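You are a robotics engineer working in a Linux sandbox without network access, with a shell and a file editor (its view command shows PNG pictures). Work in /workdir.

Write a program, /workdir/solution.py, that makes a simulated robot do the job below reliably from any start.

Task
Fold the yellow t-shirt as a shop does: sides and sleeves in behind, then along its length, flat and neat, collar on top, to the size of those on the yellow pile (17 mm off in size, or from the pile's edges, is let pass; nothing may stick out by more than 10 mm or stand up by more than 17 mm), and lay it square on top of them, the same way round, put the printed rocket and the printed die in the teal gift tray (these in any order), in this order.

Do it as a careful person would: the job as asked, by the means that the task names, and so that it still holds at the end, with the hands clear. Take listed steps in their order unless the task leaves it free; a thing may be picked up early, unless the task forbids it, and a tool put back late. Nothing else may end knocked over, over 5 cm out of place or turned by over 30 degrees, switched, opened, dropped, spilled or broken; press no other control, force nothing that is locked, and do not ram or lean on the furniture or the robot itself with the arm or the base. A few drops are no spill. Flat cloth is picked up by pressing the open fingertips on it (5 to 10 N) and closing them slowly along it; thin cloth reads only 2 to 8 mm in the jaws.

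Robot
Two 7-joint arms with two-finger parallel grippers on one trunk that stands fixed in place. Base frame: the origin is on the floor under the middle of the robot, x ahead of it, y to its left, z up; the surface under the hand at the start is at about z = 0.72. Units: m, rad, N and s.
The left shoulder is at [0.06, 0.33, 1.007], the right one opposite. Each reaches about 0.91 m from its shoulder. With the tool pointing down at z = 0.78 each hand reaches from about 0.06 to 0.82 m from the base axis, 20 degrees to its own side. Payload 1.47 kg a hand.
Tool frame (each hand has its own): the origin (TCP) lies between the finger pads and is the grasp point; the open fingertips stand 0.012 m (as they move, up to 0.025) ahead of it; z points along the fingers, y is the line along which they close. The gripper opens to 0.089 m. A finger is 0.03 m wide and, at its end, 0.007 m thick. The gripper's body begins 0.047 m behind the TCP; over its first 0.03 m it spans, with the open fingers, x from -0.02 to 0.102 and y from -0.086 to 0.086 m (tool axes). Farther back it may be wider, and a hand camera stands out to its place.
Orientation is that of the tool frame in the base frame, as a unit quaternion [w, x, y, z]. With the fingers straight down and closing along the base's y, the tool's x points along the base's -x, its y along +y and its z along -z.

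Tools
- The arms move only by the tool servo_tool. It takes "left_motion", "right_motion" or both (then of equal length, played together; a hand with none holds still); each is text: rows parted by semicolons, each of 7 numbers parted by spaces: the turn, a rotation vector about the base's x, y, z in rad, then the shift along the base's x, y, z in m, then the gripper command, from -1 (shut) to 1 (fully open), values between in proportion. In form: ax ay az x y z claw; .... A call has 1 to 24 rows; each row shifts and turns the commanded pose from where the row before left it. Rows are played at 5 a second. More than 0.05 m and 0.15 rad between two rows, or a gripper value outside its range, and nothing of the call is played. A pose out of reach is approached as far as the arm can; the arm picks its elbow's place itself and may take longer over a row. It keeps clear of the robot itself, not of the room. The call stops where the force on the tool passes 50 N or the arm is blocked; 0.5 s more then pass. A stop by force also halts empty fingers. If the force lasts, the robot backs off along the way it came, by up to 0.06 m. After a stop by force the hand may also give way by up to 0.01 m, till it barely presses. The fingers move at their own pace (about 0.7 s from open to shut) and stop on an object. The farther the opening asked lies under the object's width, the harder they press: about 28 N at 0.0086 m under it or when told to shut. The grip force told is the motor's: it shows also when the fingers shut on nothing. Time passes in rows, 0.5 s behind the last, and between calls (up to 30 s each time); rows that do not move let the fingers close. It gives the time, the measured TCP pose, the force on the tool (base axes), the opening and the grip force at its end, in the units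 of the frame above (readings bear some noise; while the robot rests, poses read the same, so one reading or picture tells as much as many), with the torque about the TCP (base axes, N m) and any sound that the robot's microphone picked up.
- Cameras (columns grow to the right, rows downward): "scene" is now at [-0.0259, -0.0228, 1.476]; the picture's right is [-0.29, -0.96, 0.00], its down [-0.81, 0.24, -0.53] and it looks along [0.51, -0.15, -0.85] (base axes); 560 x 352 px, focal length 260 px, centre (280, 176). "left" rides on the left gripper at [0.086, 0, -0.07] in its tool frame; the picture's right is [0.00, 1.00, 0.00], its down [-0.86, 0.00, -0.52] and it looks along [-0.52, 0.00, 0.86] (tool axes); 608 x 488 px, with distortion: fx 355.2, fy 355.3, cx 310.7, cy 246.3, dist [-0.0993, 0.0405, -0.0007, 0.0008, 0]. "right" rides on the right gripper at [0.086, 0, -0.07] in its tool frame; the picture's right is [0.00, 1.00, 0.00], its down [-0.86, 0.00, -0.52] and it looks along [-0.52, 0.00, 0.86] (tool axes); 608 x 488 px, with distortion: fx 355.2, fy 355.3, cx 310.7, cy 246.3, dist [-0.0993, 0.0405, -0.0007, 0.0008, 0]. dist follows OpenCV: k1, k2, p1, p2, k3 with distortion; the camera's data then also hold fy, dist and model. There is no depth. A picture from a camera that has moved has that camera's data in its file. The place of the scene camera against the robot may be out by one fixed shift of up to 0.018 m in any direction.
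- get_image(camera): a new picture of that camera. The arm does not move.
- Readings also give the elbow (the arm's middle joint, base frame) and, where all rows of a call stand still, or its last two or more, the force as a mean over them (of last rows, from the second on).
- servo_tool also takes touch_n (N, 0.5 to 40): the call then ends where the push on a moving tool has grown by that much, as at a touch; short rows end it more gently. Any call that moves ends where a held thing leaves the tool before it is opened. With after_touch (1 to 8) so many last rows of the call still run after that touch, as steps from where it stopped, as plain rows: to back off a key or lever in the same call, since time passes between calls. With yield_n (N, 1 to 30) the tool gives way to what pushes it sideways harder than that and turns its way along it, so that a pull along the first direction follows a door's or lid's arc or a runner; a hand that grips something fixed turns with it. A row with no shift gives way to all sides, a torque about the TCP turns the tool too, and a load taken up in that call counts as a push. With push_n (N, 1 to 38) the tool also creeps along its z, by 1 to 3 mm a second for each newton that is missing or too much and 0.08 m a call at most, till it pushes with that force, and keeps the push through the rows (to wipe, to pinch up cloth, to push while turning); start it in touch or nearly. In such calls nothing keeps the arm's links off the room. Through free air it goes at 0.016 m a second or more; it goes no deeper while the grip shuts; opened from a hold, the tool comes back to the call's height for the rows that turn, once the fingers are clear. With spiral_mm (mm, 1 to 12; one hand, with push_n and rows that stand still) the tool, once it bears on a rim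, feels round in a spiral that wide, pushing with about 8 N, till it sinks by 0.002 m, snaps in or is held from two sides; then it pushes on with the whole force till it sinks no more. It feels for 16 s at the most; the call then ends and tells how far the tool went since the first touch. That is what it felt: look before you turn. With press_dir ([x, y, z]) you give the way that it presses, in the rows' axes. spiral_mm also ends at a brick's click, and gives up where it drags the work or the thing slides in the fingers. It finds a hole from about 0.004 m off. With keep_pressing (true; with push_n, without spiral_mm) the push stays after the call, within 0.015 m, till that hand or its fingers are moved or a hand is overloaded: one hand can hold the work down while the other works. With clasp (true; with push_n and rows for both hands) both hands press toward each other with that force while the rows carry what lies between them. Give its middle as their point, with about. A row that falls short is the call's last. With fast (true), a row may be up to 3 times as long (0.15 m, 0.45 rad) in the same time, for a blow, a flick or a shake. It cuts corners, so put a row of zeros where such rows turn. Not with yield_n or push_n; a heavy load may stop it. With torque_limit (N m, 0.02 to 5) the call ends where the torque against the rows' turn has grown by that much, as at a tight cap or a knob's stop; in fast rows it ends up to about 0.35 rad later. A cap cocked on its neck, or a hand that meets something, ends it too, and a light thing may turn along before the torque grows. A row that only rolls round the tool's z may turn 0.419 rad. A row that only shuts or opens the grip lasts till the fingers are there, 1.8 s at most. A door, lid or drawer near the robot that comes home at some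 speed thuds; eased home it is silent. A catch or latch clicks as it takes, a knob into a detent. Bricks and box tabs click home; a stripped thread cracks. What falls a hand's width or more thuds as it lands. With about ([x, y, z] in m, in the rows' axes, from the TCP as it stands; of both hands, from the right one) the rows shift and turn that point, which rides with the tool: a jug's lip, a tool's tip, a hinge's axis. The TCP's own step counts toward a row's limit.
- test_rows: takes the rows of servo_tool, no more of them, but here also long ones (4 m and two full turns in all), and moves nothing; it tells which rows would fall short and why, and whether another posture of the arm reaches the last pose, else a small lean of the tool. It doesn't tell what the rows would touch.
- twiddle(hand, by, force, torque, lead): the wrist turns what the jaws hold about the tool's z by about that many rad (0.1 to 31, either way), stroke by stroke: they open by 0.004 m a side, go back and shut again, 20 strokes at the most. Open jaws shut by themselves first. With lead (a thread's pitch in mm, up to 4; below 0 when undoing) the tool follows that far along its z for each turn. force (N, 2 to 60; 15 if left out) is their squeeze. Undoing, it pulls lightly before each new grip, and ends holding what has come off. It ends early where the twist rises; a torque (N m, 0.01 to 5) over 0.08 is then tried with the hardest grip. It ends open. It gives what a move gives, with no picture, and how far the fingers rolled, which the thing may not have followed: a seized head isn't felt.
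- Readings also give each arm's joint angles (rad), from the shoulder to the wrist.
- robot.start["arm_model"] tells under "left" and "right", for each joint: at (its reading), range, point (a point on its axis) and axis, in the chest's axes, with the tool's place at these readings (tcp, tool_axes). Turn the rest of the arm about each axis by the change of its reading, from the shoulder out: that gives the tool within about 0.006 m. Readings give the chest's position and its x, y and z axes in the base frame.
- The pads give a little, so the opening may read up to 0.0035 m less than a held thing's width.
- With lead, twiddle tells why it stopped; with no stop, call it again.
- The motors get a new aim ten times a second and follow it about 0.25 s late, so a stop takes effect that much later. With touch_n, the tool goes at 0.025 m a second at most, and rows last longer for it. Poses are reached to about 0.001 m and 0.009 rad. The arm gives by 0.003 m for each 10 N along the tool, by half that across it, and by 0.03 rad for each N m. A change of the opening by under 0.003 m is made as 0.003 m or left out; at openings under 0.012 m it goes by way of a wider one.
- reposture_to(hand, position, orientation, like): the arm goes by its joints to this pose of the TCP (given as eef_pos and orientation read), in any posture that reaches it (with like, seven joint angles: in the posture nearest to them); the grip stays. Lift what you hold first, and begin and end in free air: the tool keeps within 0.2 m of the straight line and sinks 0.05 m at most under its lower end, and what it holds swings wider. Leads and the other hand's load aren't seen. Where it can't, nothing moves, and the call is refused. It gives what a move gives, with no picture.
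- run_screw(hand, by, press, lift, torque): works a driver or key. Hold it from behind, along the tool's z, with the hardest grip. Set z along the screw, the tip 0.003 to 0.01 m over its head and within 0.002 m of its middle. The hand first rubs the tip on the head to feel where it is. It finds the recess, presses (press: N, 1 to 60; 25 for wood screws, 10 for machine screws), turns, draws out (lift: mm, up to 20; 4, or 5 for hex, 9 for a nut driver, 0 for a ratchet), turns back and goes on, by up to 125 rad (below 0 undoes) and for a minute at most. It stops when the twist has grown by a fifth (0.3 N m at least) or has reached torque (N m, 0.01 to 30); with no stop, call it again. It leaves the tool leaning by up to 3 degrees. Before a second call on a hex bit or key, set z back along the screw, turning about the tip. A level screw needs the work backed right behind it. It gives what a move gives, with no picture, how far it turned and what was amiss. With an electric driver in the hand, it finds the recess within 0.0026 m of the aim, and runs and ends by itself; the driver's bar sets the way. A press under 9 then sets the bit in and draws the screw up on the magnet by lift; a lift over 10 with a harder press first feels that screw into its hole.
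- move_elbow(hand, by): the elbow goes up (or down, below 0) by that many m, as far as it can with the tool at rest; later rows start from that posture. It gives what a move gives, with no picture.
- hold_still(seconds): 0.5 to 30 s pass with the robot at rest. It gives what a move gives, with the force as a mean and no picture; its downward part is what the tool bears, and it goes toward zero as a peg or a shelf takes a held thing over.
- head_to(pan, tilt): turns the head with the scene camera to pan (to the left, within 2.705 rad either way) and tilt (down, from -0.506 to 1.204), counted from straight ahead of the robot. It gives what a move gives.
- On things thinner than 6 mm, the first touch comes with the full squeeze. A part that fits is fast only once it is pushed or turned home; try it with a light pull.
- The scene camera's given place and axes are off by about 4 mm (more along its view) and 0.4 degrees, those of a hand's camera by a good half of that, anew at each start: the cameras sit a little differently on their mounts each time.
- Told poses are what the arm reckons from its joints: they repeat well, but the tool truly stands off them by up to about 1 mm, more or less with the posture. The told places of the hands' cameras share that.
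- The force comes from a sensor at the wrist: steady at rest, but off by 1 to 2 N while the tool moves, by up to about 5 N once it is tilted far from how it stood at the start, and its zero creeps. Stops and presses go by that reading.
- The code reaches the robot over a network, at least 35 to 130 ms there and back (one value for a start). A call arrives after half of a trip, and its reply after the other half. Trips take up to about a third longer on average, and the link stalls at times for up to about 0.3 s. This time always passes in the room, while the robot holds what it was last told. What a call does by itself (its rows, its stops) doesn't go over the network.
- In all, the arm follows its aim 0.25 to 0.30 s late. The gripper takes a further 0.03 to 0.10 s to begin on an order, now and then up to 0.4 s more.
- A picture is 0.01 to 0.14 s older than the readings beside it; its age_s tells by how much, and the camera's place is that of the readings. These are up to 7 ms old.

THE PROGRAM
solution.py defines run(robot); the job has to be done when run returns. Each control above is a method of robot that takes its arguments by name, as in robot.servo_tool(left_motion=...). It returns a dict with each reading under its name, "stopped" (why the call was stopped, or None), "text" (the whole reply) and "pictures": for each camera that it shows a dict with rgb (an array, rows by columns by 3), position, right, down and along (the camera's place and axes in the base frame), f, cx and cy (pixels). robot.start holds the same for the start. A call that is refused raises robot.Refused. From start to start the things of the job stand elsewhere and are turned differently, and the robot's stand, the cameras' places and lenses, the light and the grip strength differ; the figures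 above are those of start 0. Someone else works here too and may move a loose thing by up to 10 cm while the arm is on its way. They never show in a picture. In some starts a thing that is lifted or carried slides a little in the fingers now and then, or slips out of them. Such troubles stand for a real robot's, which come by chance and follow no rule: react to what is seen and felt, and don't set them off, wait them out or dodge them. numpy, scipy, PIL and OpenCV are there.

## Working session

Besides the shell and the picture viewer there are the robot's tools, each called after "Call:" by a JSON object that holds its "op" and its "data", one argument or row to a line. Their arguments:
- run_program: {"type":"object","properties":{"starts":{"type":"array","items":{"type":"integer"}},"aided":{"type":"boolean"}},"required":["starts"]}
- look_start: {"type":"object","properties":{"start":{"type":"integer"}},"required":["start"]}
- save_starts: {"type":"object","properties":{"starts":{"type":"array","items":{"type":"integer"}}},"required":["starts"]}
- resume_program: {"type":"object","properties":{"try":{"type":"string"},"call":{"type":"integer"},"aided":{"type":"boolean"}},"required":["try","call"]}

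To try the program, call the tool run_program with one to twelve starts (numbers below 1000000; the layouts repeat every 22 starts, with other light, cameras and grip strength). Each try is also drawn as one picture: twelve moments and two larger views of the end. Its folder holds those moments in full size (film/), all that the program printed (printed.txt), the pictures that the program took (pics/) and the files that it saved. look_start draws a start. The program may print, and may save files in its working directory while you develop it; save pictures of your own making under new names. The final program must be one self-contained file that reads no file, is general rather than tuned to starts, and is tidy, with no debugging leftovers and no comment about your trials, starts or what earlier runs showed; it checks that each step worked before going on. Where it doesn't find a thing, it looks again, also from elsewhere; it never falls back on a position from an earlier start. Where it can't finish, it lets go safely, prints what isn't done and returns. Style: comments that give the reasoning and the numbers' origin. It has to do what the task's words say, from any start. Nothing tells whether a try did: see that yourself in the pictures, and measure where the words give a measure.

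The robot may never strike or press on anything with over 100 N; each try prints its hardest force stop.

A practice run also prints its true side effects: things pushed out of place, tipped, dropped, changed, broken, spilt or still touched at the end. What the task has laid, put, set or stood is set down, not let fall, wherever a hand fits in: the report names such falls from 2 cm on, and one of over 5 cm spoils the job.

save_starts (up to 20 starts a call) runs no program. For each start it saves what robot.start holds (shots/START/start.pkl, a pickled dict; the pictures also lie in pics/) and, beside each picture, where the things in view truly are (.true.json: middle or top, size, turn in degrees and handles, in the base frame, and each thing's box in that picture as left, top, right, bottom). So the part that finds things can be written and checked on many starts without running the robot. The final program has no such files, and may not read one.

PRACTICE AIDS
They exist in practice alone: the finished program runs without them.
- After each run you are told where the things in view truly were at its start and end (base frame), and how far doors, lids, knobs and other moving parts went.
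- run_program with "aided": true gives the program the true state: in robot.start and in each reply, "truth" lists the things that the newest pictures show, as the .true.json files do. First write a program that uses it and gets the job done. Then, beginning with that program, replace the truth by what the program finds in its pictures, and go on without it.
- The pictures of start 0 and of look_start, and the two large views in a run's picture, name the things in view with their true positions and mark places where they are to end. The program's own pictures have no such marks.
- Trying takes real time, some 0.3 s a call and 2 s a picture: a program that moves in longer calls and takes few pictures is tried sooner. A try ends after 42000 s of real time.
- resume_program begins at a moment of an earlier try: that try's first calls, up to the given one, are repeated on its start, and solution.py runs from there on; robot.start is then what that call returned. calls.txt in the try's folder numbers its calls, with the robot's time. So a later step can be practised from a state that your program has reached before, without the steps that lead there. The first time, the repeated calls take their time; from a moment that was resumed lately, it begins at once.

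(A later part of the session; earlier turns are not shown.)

Call:
{"op": "run_program", "data": {
  "starts": [286,288,289,290,293,295,296,297,302,303,305,306]
}}

```text
start 286: the program ran to its end; ended at 382 s after 224 calls; force stops 0; side effects: none; picture: runs/028_start286/film.png
truly, at the start (base frame, m): yellow t-shirt middle [0.594, -0.193, 0.722], its own corners (two of the hem, then the upper outer ends) [[0.35, -0.046, 0.722], [0.377, -0.377, 0.722], [0.728, -0.436, 0.723], [0.689, 0.067, 0.723]], the middle of its top edge [0.796, -0.177, 0.722], 100% lying open; printed rocket middle [0.399, 0.188, 0.751], turned -85.0 degrees; teal gift tray top [0.536, 0.112, 0.724], turned -99.0 degrees; printed die middle [0.361, 0.057, 0.734], turned -140.0 degrees; teal gift tray middle [0.536, 0.112, 0.735], turned -99.0 degrees
truly, at the end (base frame, m): yellow t-shirt middle [0.488, -0.613, 0.772], its own corners (two of the hem, then the upper outer ends) [[0.579, -0.584, 0.773], [0.577, -0.635, 0.773], [0.538, -0.568, 0.771], [0.521, -0.673, 0.775]], the middle of its top edge [0.594, -0.603, 0.764], 28% lying open; printed rocket middle [0.576, 0.106, 0.755], turned -65.0 degrees; teal gift tray top [0.536, 0.112, 0.724], turned -99.0 degrees; printed die middle [0.502, 0.121, 0.738], turned -98.0 degrees; teal gift tray middle [0.536, 0.112, 0.735], turned -99.0 degrees; folded yellow t-shirt middle [0.496, -0.61, 0.751], turned -88.0 degrees; folded yellow t-shirt middle [0.505, -0.61, 0.73], turned -89.0 degrees

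start 288: the program ran to its end; ended at 392 s after 227 calls; force stops 0; side effects: none; picture: runs/028_start288/film.png
truly, at the start (base frame, m): yellow t-shirt middle [0.59, 0.104, 0.722], its own corners (two of the hem, then the upper outer ends) [[0.821, -0.063, 0.722], [0.822, 0.27, 0.722], [0.476, 0.356, 0.723], [0.475, -0.148, 0.723]], the middle of its top edge [0.387, 0.104, 0.722], 100% lying open; printed rocket middle [0.675, -0.381, 0.751], turned -133.0 degrees; teal gift tray top [0.494, -0.249, 0.724], turned 72.0 degrees; printed die middle [0.7, -0.171, 0.734], turned 22.0 degrees; teal gift tray middle [0.494, -0.249, 0.735], turned 72.0 degrees
truly, at the end (base frame, m): yellow t-shirt middle [0.718, 0.481, 0.773], its own corners (two of the hem, then the upper outer ends) [[0.655, 0.419, 0.769], [0.636, 0.464, 0.77], [0.687, 0.441, 0.769], [0.696, 0.507, 0.776]], the middle of its top edge [0.616, 0.427, 0.763], 29% lying open; printed rocket middle [0.457, -0.242, 0.755], turned -152.0 degrees; teal gift tray top [0.494, -0.249, 0.724], turned 72.0 degrees; printed die middle [0.529, -0.262, 0.738], turned -18.0 degrees; teal gift tray middle [0.494, -0.249, 0.735], turned 72.0 degrees; folded yellow t-shirt middle [0.704, 0.474, 0.751], turned 119.0 degrees; folded yellow t-shirt middle [0.702, 0.476, 0.73], turned 118.0 degrees

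start 289: the program ran to its end; ended at 435 s after 241 calls; force stops 0; side effects: none; picture: runs/028_start289/film.png
truly, at the start (base frame, m): yellow t-shirt middle [0.54, 0.139, 0.722], its own corners (two of the hem, then the upper outer ends) [[0.77, -0.03, 0.722], [0.773, 0.303, 0.722], [0.428, 0.393, 0.723], [0.423, -0.112, 0.723]], the middle of its top edge [0.337, 0.141, 0.722], 100% lying open; printed rocket middle [0.793, -0.246, 0.751], turned 92.0 degrees; teal gift tray top [0.579, -0.3, 0.724], turned -163.0 degrees; printed die middle [0.727, -0.091, 0.734], turned -22.0 degrees; teal gift tray middle [0.579, -0.3, 0.735], turned -163.0 degrees
truly, at the end (base frame, m): yellow t-shirt middle [0.743, 0.576, 0.773], its own corners (two of the hem, then the upper outer ends) [[0.65, 0.545, 0.764], [0.66, 0.608, 0.769], [0.722, 0.648, 0.77], [0.71, 0.624, 0.782]], the middle of its top edge [0.626, 0.583, 0.765], 28% lying open; printed rocket middle [0.592, -0.335, 0.755], turned 20.0 degrees; teal gift tray top [0.579, -0.3, 0.724], turned -163.0 degrees; printed die middle [0.567, -0.267, 0.738], turned -73.0 degrees; teal gift tray middle [0.579, -0.3, 0.735], turned -163.0 degrees; folded yellow t-shirt middle [0.73, 0.574, 0.751], turned 86.0 degrees; folded yellow t-shirt middle [0.728, 0.581, 0.73], turned 85.0 degrees

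start 290: the program ran to its end; ended at 393 s after 224 calls; force stops 0; side effects: none; picture: runs/028_start290/film.png
truly, at the start (base frame, m): yellow t-shirt middle [0.607, 0.274, 0.722], its own corners (two of the hem, then the upper outer ends) [[0.848, 0.122, 0.722], [0.828, 0.454, 0.722], [0.477, 0.518, 0.723], [0.508, 0.015, 0.723]], the middle of its top edge [0.404, 0.261, 0.722], 100% lying open; printed rocket middle [0.648, -0.04, 0.751], turned 0.0 degrees; teal gift tray top [0.53, -0.119, 0.724], turned 11.0 degrees; printed die middle [0.669, 0.046, 0.734], turned -153.0 degrees; teal gift tray middle [0.53, -0.119, 0.735], turned 11.0 degrees; folded yellow t-shirt middle [0.601, 0.702, 0.751], turned 102.0 degrees
truly, at the end (base frame, m): yellow t-shirt middle [0.607, 0.705, 0.772], its own corners (two of the hem, then the upper outer ends) [[0.533, 0.653, 0.769], [0.519, 0.709, 0.77], [0.576, 0.661, 0.77], [0.561, 0.754, 0.775]], the middle of its top edge [0.498, 0.68, 0.764], 28% lying open; printed rocket middle [0.536, -0.15, 0.755], turned 70.0 degrees; teal gift tray top [0.53, -0.119, 0.724], turned 11.0 degrees; printed die middle [0.521, -0.083, 0.738], turned -80.0 degrees; teal gift tray middle [0.53, -0.119, 0.735], turned 11.0 degrees

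start 293: the program ran to its end; ended at 475 s after 275 calls; force stops 0; side effects: none; picture: runs/028_start293/film.png
truly, at the start (base frame, m): yellow t-shirt middle [0.626, -0.239, 0.722], its own corners (two of the hem, then the upper outer ends) [[0.401, -0.064, 0.722], [0.388, -0.397, 0.722], [0.731, -0.496, 0.723], [0.75, 0.009, 0.723]], the middle of its top edge [0.829, -0.247, 0.722], 100% lying open; printed rocket middle [0.43, 0.232, 0.751], turned -167.0 degrees; teal gift tray top [0.566, 0.166, 0.724], turned -90.0 degrees; printed die middle [0.397, 0.003, 0.734], turned 22.0 degrees; teal gift tray middle [0.566, 0.166, 0.735], turned -90.0 degrees; folded yellow t-shirt middle [0.647, -0.65, 0.751], turned -111.0 degrees; folded yellow t-shirt middle [0.656, -0.647, 0.73], turned -113.0 degrees
truly, at the end (base frame, m): yellow t-shirt middle [0.641, -0.652, 0.772], its own corners (two of the hem, then the upper outer ends) [[0.75, -0.656, 0.765], [0.707, -0.718, 0.772], [0.697, -0.635, 0.771], [0.63, -0.72, 0.784]], the middle of its top edge [0.748, -0.688, 0.763], 28% lying open; printed rocket middle [0.599, 0.164, 0.755], turned -167.0 degrees; teal gift tray top [0.566, 0.166, 0.724], turned -90.0 degrees; printed die middle [0.533, 0.165, 0.738], turned 90.0 degrees; teal gift tray middle [0.566, 0.166, 0.735], turned -90.0 degrees; folded yellow t-shirt middle [0.653, -0.648, 0.751], turned -109.0 degrees; folded yellow t-shirt middle [0.657, -0.65, 0.73], turned -110.0 degrees

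start 295: the program ran to its end; ended at 407 s after 240 calls; force stops 0; side effects: none; picture: runs/028_start295/film.png
truly, at the start (base frame, m): yellow t-shirt middle [0.574, 0.241, 0.722], its own corners (two of the hem, then the upper outer ends) [[0.795, 0.062, 0.722], [0.815, 0.394, 0.722], [0.474, 0.5, 0.723], [0.445, -0.004, 0.723]], the middle of its top edge [0.371, 0.253, 0.722], 100% lying open; printed rocket middle [0.618, 0.003, 0.751], turned -72.0 degrees; teal gift tray top [0.504, -0.152, 0.724], turned 108.0 degrees; printed die middle [0.676, -0.121, 0.734], turned -53.0 degrees
truly, at the end (base frame, m): yellow t-shirt middle [0.684, 0.672, 0.773], its own corners (two of the hem, then the upper outer ends) [[0.59, 0.668, 0.779], [0.61, 0.719, 0.77], [0.643, 0.683, 0.767], [0.695, 0.681, 0.769]], the middle of its top edge [0.572, 0.707, 0.763], 28% lying open; printed rocket middle [0.471, -0.169, 0.755], turned -83.0 degrees; teal gift tray top [0.504, -0.152, 0.724], turned 108.0 degrees; printed die middle [0.539, -0.142, 0.738], turned -72.0 degrees; teal gift tray middle [0.504, -0.152, 0.735], turned 108.0 degrees

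start 296: the program ran to its end; ended at 399 s after 230 calls; force stops 0; side effects: none; picture: runs/028_start296/film.png
truly, at the start (base frame, m): yellow t-shirt middle [0.593, 0.288, 0.722], its own corners (two of the hem, then the upper outer ends) [[0.831, 0.13, 0.722], [0.818, 0.463, 0.722], [0.468, 0.535, 0.723], [0.488, 0.031, 0.723]], the middle of its top edge [0.39, 0.28, 0.722], 100% lying open; printed rocket middle [0.735, -0.144, 0.751], turned 174.0 degrees; teal gift tray top [0.571, -0.075, 0.724], turned 79.0 degrees; printed die middle [0.716, 0.028, 0.734], turned -107.0 degrees; teal gift tray middle [0.571, -0.075, 0.735], turned 79.0 degrees
truly, at the end (base frame, m): yellow t-shirt middle [0.474, 0.717, 0.772], its own corners (two of the hem, then the upper outer ends) [[0.402, 0.663, 0.769], [0.385, 0.711, 0.771], [0.448, 0.651, 0.77], [0.419, 0.759, 0.775]], the middle of its top edge [0.365, 0.672, 0.765], 28% lying open; printed rocket middle [0.533, -0.065, 0.755], turned 133.0 degrees; teal gift tray top [0.571, -0.075, 0.724], turned 79.0 degrees; printed die middle [0.606, -0.084, 0.738], turned 169.0 degrees; teal gift tray middle [0.571, -0.075, 0.735], turned 79.0 degrees; folded yellow t-shirt middle [0.467, 0.711, 0.751], turned 110.0 degrees; folded yellow t-shirt middle [0.458, 0.709, 0.73], turned 110.0 degrees

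start 297: the program ran to its end; ended at 466 s after 263 calls; force stops 0; side effects: none; picture: runs/028_start297/film.png
truly, at the start (base frame, m): yellow t-shirt middle [0.546, -0.2, 0.722], its own corners (two of the hem, then the upper outer ends) [[0.315, -0.033, 0.722], [0.315, -0.366, 0.722], [0.661, -0.452, 0.723], [0.661, 0.053, 0.723]], the middle of its top edge [0.749, -0.2, 0.722], 100% lying open; printed rocket middle [0.312, 0.064, 0.751], turned -137.0 degrees; teal gift tray top [0.603, 0.189, 0.724], turned -111.0 degrees; printed die middle [0.424, 0.038, 0.734], turned 105.0 degrees; teal gift tray middle [0.603, 0.189, 0.735], turned -111.0 degrees
truly, at the end (base frame, m): yellow t-shirt middle [0.622, -0.606, 0.773], its own corners (two of the hem, then the upper outer ends) [[0.72, -0.625, 0.776], [0.685, -0.682, 0.773], [0.682, -0.575, 0.773], [0.62, -0.667, 0.779]], the middle of its top edge [0.723, -0.655, 0.768], 27% lying open; printed rocket middle [0.642, 0.177, 0.755], turned -10.0 degrees; teal gift tray top [0.603, 0.189, 0.724], turned -111.0 degrees; printed die middle [0.571, 0.202, 0.738], turned 160.0 degrees; teal gift tray middle [0.603, 0.189, 0.735], turned -111.0 degrees; folded yellow t-shirt middle [0.629, -0.608, 0.751], turned -116.0 degrees; folded yellow t-shirt middle [0.633, -0.607, 0.73], turned -117.0 degrees
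  ( Missed the rocket is not in the fingers ['put_in_tray', 'carry_to'] )

start 302: the program ran to its end; ended at 403 s after 240 calls; force stops 0; side effects: none; picture: runs/028_start302/film.png
truly, at the start (base frame, m): yellow t-shirt middle [0.679, 0.131, 0.722], its own corners (two of the hem, then the upper outer ends) [[0.914, -0.031, 0.722], [0.907, 0.302, 0.722], [0.559, 0.381, 0.723], [0.569, -0.124, 0.723]], the middle of its top edge [0.476, 0.127, 0.722], 100% lying open; printed rocket middle [0.711, -0.183, 0.751], turned 158.0 degrees; teal gift tray top [0.588, -0.238, 0.724], turned 94.0 degrees; printed die middle [0.744, -0.108, 0.734], turned -54.0 degrees; teal gift tray middle [0.588, -0.238, 0.735], turned 94.0 degrees
truly, at the end (base frame, m): yellow t-shirt middle [0.645, 0.561, 0.772], its own corners (two of the hem, then the upper outer ends) [[0.553, 0.572, 0.768], [0.58, 0.632, 0.772], [0.648, 0.622, 0.77], [0.629, 0.622, 0.784]], the middle of its top edge [0.539, 0.591, 0.764], 29% lying open; printed rocket middle [0.548, -0.239, 0.755], turned 162.0 degrees; teal gift tray top [0.588, -0.238, 0.724], turned 94.0 degrees; printed die middle [0.624, -0.235, 0.738], turned -86.0 degrees; teal gift tray middle [0.588, -0.238, 0.735], turned 94.0 degrees; folded yellow t-shirt middle [0.633, 0.563, 0.751], turned 70.0 degrees; folded yellow t-shirt middle [0.628, 0.565, 0.73], turned 68.0 degrees

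start 303: the program ran to its end; ended at 466 s after 260 calls; force stops 0; side effects: none; picture: runs/028_start303/film.png
truly, at the start (base frame, m): yellow t-shirt middle [0.628, 0.297, 0.722], its own corners (two of the hem, then the upper outer ends) [[0.869, 0.145, 0.722], [0.849, 0.478, 0.722], [0.498, 0.542, 0.723], [0.529, 0.039, 0.723]], the middle of its top edge [0.425, 0.285, 0.722], 100% lying open; printed rocket middle [0.67, -0.055, 0.751], turned -35.0 degrees; teal gift tray top [0.445, -0.041, 0.724], turned 78.0 degrees; printed die middle [0.714, 0.015, 0.734], turned 31.0 degrees; teal gift tray middle [0.445, -0.041, 0.735], turned 78.0 degrees
truly, at the end (base frame, m): yellow t-shirt middle [0.57, 0.681, 0.772], its own corners (two of the hem, then the upper outer ends) [[0.487, 0.663, 0.768], [0.494, 0.7, 0.772], [0.521, 0.648, 0.772], [0.529, 0.725, 0.776]], the middle of its top edge [0.448, 0.699, 0.763], 30% lying open; printed rocket middle [0.409, -0.035, 0.755], turned -76.0 degrees; teal gift tray top [0.445, -0.041, 0.724], turned 78.0 degrees; printed die middle [0.48, -0.046, 0.738], turned -12.0 degrees; teal gift tray middle [0.445, -0.041, 0.735], turned 78.0 degrees; folded yellow t-shirt middle [0.564, 0.683, 0.751], turned 90.0 degrees; folded yellow t-shirt middle [0.556, 0.684, 0.73], turned 89.0 degrees

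start 305: the program ran to its end; ended at 467 s after 268 calls; force stops 0; side effects: none; picture: runs/028_start305/film.png
truly, at the start (base frame, m): yellow t-shirt middle [0.55, -0.247, 0.722], its own corners (two of the hem, then the upper outer ends) [[0.319, -0.08, 0.722], [0.318, -0.413, 0.722], [0.665, -0.499, 0.723], [0.665, 0.005, 0.723]], the middle of its top edge [0.753, -0.247, 0.722], 100% lying open; printed rocket middle [0.404, 0.224, 0.751], turned -169.0 degrees; teal gift tray top [0.703, 0.107, 0.724], turned -124.0 degrees; printed die middle [0.571, 0.123, 0.734], turned 48.0 degrees; teal gift tray middle [0.703, 0.107, 0.735], turned -124.0 degrees
truly, at the end (base frame, m): yellow t-shirt middle [0.63, -0.675, 0.772], its own corners (two of the hem, then the upper outer ends) [[0.722, -0.641, 0.77], [0.725, -0.692, 0.771], [0.664, -0.615, 0.77], [0.664, -0.726, 0.775]], the middle of its top edge [0.741, -0.663, 0.763], 27% lying open; printed rocket middle [0.729, 0.091, 0.755], turned 175.0 degrees; teal gift tray top [0.703, 0.107, 0.724], turned -124.0 degrees; printed die middle [0.675, 0.129, 0.738], turned 57.0 degrees; teal gift tray middle [0.703, 0.107, 0.735], turned -124.0 degrees; folded yellow t-shirt middle [0.644, -0.674, 0.751], turned -83.0 degrees
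  ( Missed the rocket is not in the fingers ['put_in_tray', 'carry_to'] )

start 306: the program ran to its end; ended at 467 s after 275 calls; force stops 0; side effects: none; picture: runs/028_start306/film.png
truly, at the start (base frame, m): yellow t-shirt middle [0.628, 0.146, 0.722], its own corners (two of the hem, then the upper outer ends) [[0.853, -0.028, 0.722], [0.865, 0.304, 0.722], [0.522, 0.402, 0.723], [0.504, -0.102, 0.723]], the middle of its top edge [0.425, 0.153, 0.722], 100% lying open; printed rocket middle [0.699, -0.322, 0.751], turned -139.0 degrees; teal gift tray top [0.502, -0.225, 0.724], turned 81.0 degrees; printed die middle [0.756, -0.187, 0.734], turned -45.0 degrees
truly, at the end (base frame, m): yellow t-shirt middle [0.666, 0.593, 0.772], its own corners (two of the hem, then the upper outer ends) [[0.587, 0.561, 0.768], [0.574, 0.613, 0.77], [0.619, 0.625, 0.77], [0.617, 0.641, 0.777]], the middle of its top edge [0.55, 0.589, 0.763], 27% lying open; printed rocket middle [0.467, -0.221, 0.736], turned -99.0 degrees; teal gift tray top [0.503, -0.225, 0.724], turned 81.0 degrees; printed die middle [0.538, -0.23, 0.738], turned -99.0 degrees; teal gift tray middle [0.503, -0.225, 0.735], turned 81.0 degrees; folded yellow t-shirt middle [0.655, 0.592, 0.751], turned 99.0 degrees; folded yellow t-shirt middle [0.65, 0.586, 0.73], turned 98.0 degrees
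  ( Missed the rocket is not in the fingers ['put_in_tray', 'carry_to'] )
  ( Missed the rocket is not in the fingers ['put_in_tray', 'carry_to'] )
```

```bash
cd /workdir
cat > tmp/t028.txt <<E
286 0.496 -0.61 -88
288 0.704 0.474 119
289 0.73 0.574 86
290 0.601 0.702 102
293 0.653 -0.648 -109
296 0.467 0.711 110
297 0.629 -0.608 -116
302 0.633 0.563 70
303 0.564 0.683 90
305 0.644 -0.674 -83
306 0.655 0.592 99
E
cat tmp/fin2.py; cat tmp/turn.py; ls runs/028_start295 runs/028_start295/* | head -120
```

```text
"""fin2.py OUT RUN TRUTHFILE cols: last pile picture in the frame of the TRUE top pile shirt (lines: start x y yaw)"""
import sys, glob, json, numpy as np, cv2
exec(open('/workdir/src/a_rig.py').read()); exec(open('/workdir/src/b_vision.py').read())
out,run,tf,cols=sys.argv[1:5]; cols=int(cols); px=380; half=.15; tiles=[]
for line in open(tf):
    s,x,y,yaw=line.split(); f=[f for f in sorted(glob.glob(f'/workdir/runs/{run}_start{s}/p*.png')) if 'see_pile' in f][-1]
    shot=json.load(open(f[:-4]+'.json')); shot['rgb']=cv2.imread(f)[:,:,::-1]; m=vec(1,shot['mirror'],1)
    for k in ('position','right','down','along'): shot[k]=np.array(shot[k])*m
    c=vec(float(x),float(y))*m[:2]; way=unit(np.radians(float(yaw)+90))*m[:2]
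    o=yellow_outline(shot,c,.054); S,T=(o-c)@way,(o-c)@left_of(way); b=box_of(o,way)
    u=np.linspace(half,-half,px); g=c+u[:,None,None]*way+u[None,:,None]*left_of(way)
    im=cv2.remap(shot['rgb'][:,:,::-1].copy(),to_pixels(shot,g,.054),None,cv2.INTER_CUBIC); im=np.clip(im*(170/np.percentile(im,85)),0,255).astype(np.uint8)
    P=lambda a,b:(int((half-b)/2/half*px),int((half-a)/2/half*px))
    cv2.rectangle(im,P(.1145,.0945),P(-.1145,-.0945),(255,0,0),1)
    t='%s %.0fx%.0f %+.0fdeg'%(s,b[2]*1e3,b[3]*1e3,np.degrees(wrap(azimuth(b[1])-azimuth(way))))
    print(t,'past edges mm: collar %+.0f fold %+.0f left %+.0f right %+.0f'%(S.max()*1e3-114.5,-S.min()*1e3-114.5,T.max()*1e3-94.5,-T.min()*1e3-94.5))
    cv2.putText(im,t,(3,15),0,.55,(0,0,255),1); tiles.append(im)
while len(tiles)%cols: tiles.append(np.zeros((px,px,3),np.uint8))
cv2.imwrite(out,np.vstack([np.hstack(tiles[i:i+cols]) for i in range(0,len(tiles),cols)]))
import re,sys,glob
for d in sorted(glob.glob('runs/02[136]_start*')):
    try: L=open(d+'/log.txt').read().split('\n')
    except: continue
    out=[];last=None;fold=[];state=0;pic=''
    for l in L:
        if l.startswith('PIC'): pic=l.split()[1]
        m=re.match(r'LOG see_pile Pile\(\[\s*(\S+)\s+(\S+?)\s*\] (\S+) (\S+) (\S+) \[\s*(\S+)\s+(\S+?)\s*\]',l)
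        if m:
            v=list(map(float,m.groups()))
            if 'tidy' in pic or (state==1): out.append(v); state=1
            else: last=v
            if state==1 and 'tidy' not in pic: state=2; final=last; break
        m=re.match(r'LOG see_folded \[pts\(.*?\), \[\[(.*?)\], \[(.*?)\], (\S+), (\S+)\]\]',l)
        if m: fold.append((float(m.group(3)),float(m.group(4)),[float(x) for x in m.group(2).split()]))
    if not out: continue
    import numpy as np
    w=lambda a:(a+180)%360-180
    c=np.radians(last[2]); cu=np.array([np.cos(c),np.sin(c)]); cl=np.array([-cu[1],cu[0]])
    s=' | '.join('%+5.1f %3.0fx%3.0f m(%+3.0f %+3.0f)'%(w(v[2]-last[2]),v[3]*1e3,v[4]*1e3,(np.array(v[5:7])-last[5:7])@cu*1e3,(np.array(v[5:7])-last[5:7])@cl*1e3) for v in out)
    print(d[5:], 'N' if cu[0]<0 else 'F','pile(%.2f %.2f %4.0f)'%tuple(last[:3]),'w',[int(f[1]*1e3) for f in fold[:2]],'a%3.0f'%np.degrees(np.arctan2(fold[-1][2][1],fold[-1][2][0])), s)
runs/028_start295/calls.txt
runs/028_start295/film.png
runs/028_start295/log.txt
runs/028_start295/p01_turn_over.json
runs/028_start295/p01_turn_over.png
runs/028_start295/p02_turn_over.json
runs/028_start295/p02_turn_over.png
runs/028_start295/p03_turn_over.json
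runs/028_start295/p03_turn_over.png
runs/028_start295/p04_turn_over.json
runs/028_start295/p04_turn_over.png
runs/028_start295/p05_turn_over-take_fold_line.json
runs/028_start295/p05_turn_over-take_fold_line.png
runs/028_start295/p06_turn_over-take_fold_line.json
runs/028_start295/p06_turn_over-take_fold_line.png
runs/028_start295/p07_fold_second_side.json
runs/028_start295/p07_fold_second_side.png
runs/028_start295/p08_fold_in_length.json
runs/028_start295/p08_fold_in_length.png
runs/028_start295/p09_fold_in_length.json
runs/028_start295/p09_fold_in_length.png
runs/028_start295/p10_fold_in_length.json
runs/028_start295/p10_fold_in_length.png
runs/028_start295/p11_fold_in_length.json
runs/028_start295/p11_fold_in_length.png
runs/028_start295/p12_onto_pile-see_folded.json
runs/028_start295/p12_onto_pile-see_folded.png
runs/028_start295/p13_onto_pile-see_pile.json
runs/028_start295/p13_onto_pile-see_pile.png
runs/028_start295/p14_onto_pile-see_folded.json
runs/028_start295/p14_onto_pile-see_folded.png
runs/028_start295/p15_onto_pile-see_pile.json
runs/028_start295/p15_onto_pile-see_pile.png
runs/028_start295/p16_onto_pile-slide_pile-see_pile.json
runs/028_start295/p16_onto_pile-slide_pile-see_pile.png
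runs/028_start295/p17_onto_pile-slide_pile-see_pile.json
runs/028_start295/p17_onto_pile-slide_pile-see_pile.png
runs/028_start295/p18_onto_pile-slide_pile-see_pile.json
runs/028_start295/p18_onto_pile-slide_pile-see_pile.png
runs/028_start295/p19_onto_pile-lay_on_pile-see_folded.json
runs/028_start295/p19_onto_pile-lay_on_pile-see_folded.png
runs/028_start295/p20_onto_pile-lay_on_pile.json
runs/028_start295/p20_onto_pile-lay_on_pile.png
runs/028_start295/p21_onto_pile-lay_on_pile.json
runs/028_start295/p21_onto_pile-lay_on_pile.png
runs/028_start295/p22_onto_pile-tidy-centre_on_pile-see_pile.json
runs/028_start295/p22_onto_pile-tidy-centre_on_pile-see_pile.png
runs/028_start295/p23_onto_pile-tidy-centre_on_pile-see_pile.json
runs/028_start295/p23_onto_pile-tidy-centre_on_pile-see_pile.png
runs/028_start295/p24_onto_pile-tidy-square_on_pile-see_pile.json
runs/028_start295/p24_onto_pile-tidy-square_on_pile-see_pile.png
runs/028_start295/p25_onto_pile-tidy-square_on_pile-centre_on_pile-see_pile.json
runs/028_start295/p25_onto_pile-tidy-square_on_pile-centre_on_pile-see_pile.png
runs/028_start295/p26_onto_pile-see_pile.json
runs/028_start295/p26_onto_pile-see_pile.png
runs/028_start295/p27_onto_pile-slide_pile-see_pile.json
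runs/028_start295/p27_onto_pile-slide_pile-see_pile.png
runs/028_start295/p28_onto_pile-slide_pile-see_pile.json
runs/028_start295/p28_onto_pile-slide_pile-see_pile.png
runs/028_start295/p29_onto_pile-slide_pile-see_pile.json
runs/028_start295/p29_onto_pile-slide_pile-see_pile.png
runs/028_start295/p30_fill_tray-find.json
runs/028_start295/p30_fill_tray-find.png
runs/028_start295/p31_fill_tray-find.json
runs/028_start295/p31_fill_tray-find.png
runs/028_start295/p32_fill_tray-find.json
runs/028_start295/p32_fill_tray-find.png
runs/028_start295/p33_fill_tray-put_in_tray.json
runs/028_start295/p33_fill_tray-put_in_tray.png
runs/028_start295/p34_fill_tray-put_in_tray.json
runs/028_start295/p34_fill_tray-put_in_tray.png
runs/028_start295/p35_fill_tray-find.json
runs/028_start295/p35_fill_tray-find.png
runs/028_start295/p36_fill_tray-find.json
runs/028_start295/p36_fill_tray-find.png
runs/028_start295/p37_fill_tray-find.json
runs/028_start295/p37_fill_tray-find.png
runs/028_start295/p38_fill_tray-put_in_tray.json
runs/028_start295/p38_fill_tray-put_in_tray.png
runs/028_start295/p39_fill_tray-put_in_tray.json
runs/028_start295/p39_fill_tray-put_in_tray.png
runs/028_start295/p40_fill_tray-find.json
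runs/028_start295/p40_fill_tray-find.png
runs/028_start295/p41_fill_tray-find.json
runs/028_start295/p41_fill_tray-find.png
runs/028_start295/p42_fill_tray-find.json
runs/028_start295/p42_fill_tray-find.png
runs/028_start295/printed.txt
runs/028_start295/solution.py

runs/028_start295:
calls.txt
film
film.png
log.txt
p01_turn_over.json
p01_turn_over.png
p02_turn_over.json
p02_turn_over.png
p03_turn_over.json
p03_turn_over.png
p04_turn_over.json
p04_turn_over.png
p05_turn_over-take_fold_line.json
p05_turn_over-take_fold_line.png
p06_turn_over-take_fold_line.json
p06_turn_over-take_fold_line.png
p07_fold_second_side.json
p07_fold_second_side.png
p08_fold_in_length.json
p08_fold_in_length.png
p09_fold_in_length.json
p09_fold_in_length.png
p10_fold_in_length.json
p10_fold_in_length.png
p11_fold_in_length.json
p11_fold_in_length.png
p12_onto_pile-see_folded.json
p12_onto_pile-see_folded.png
p13_onto_pile-see_pile.json
```

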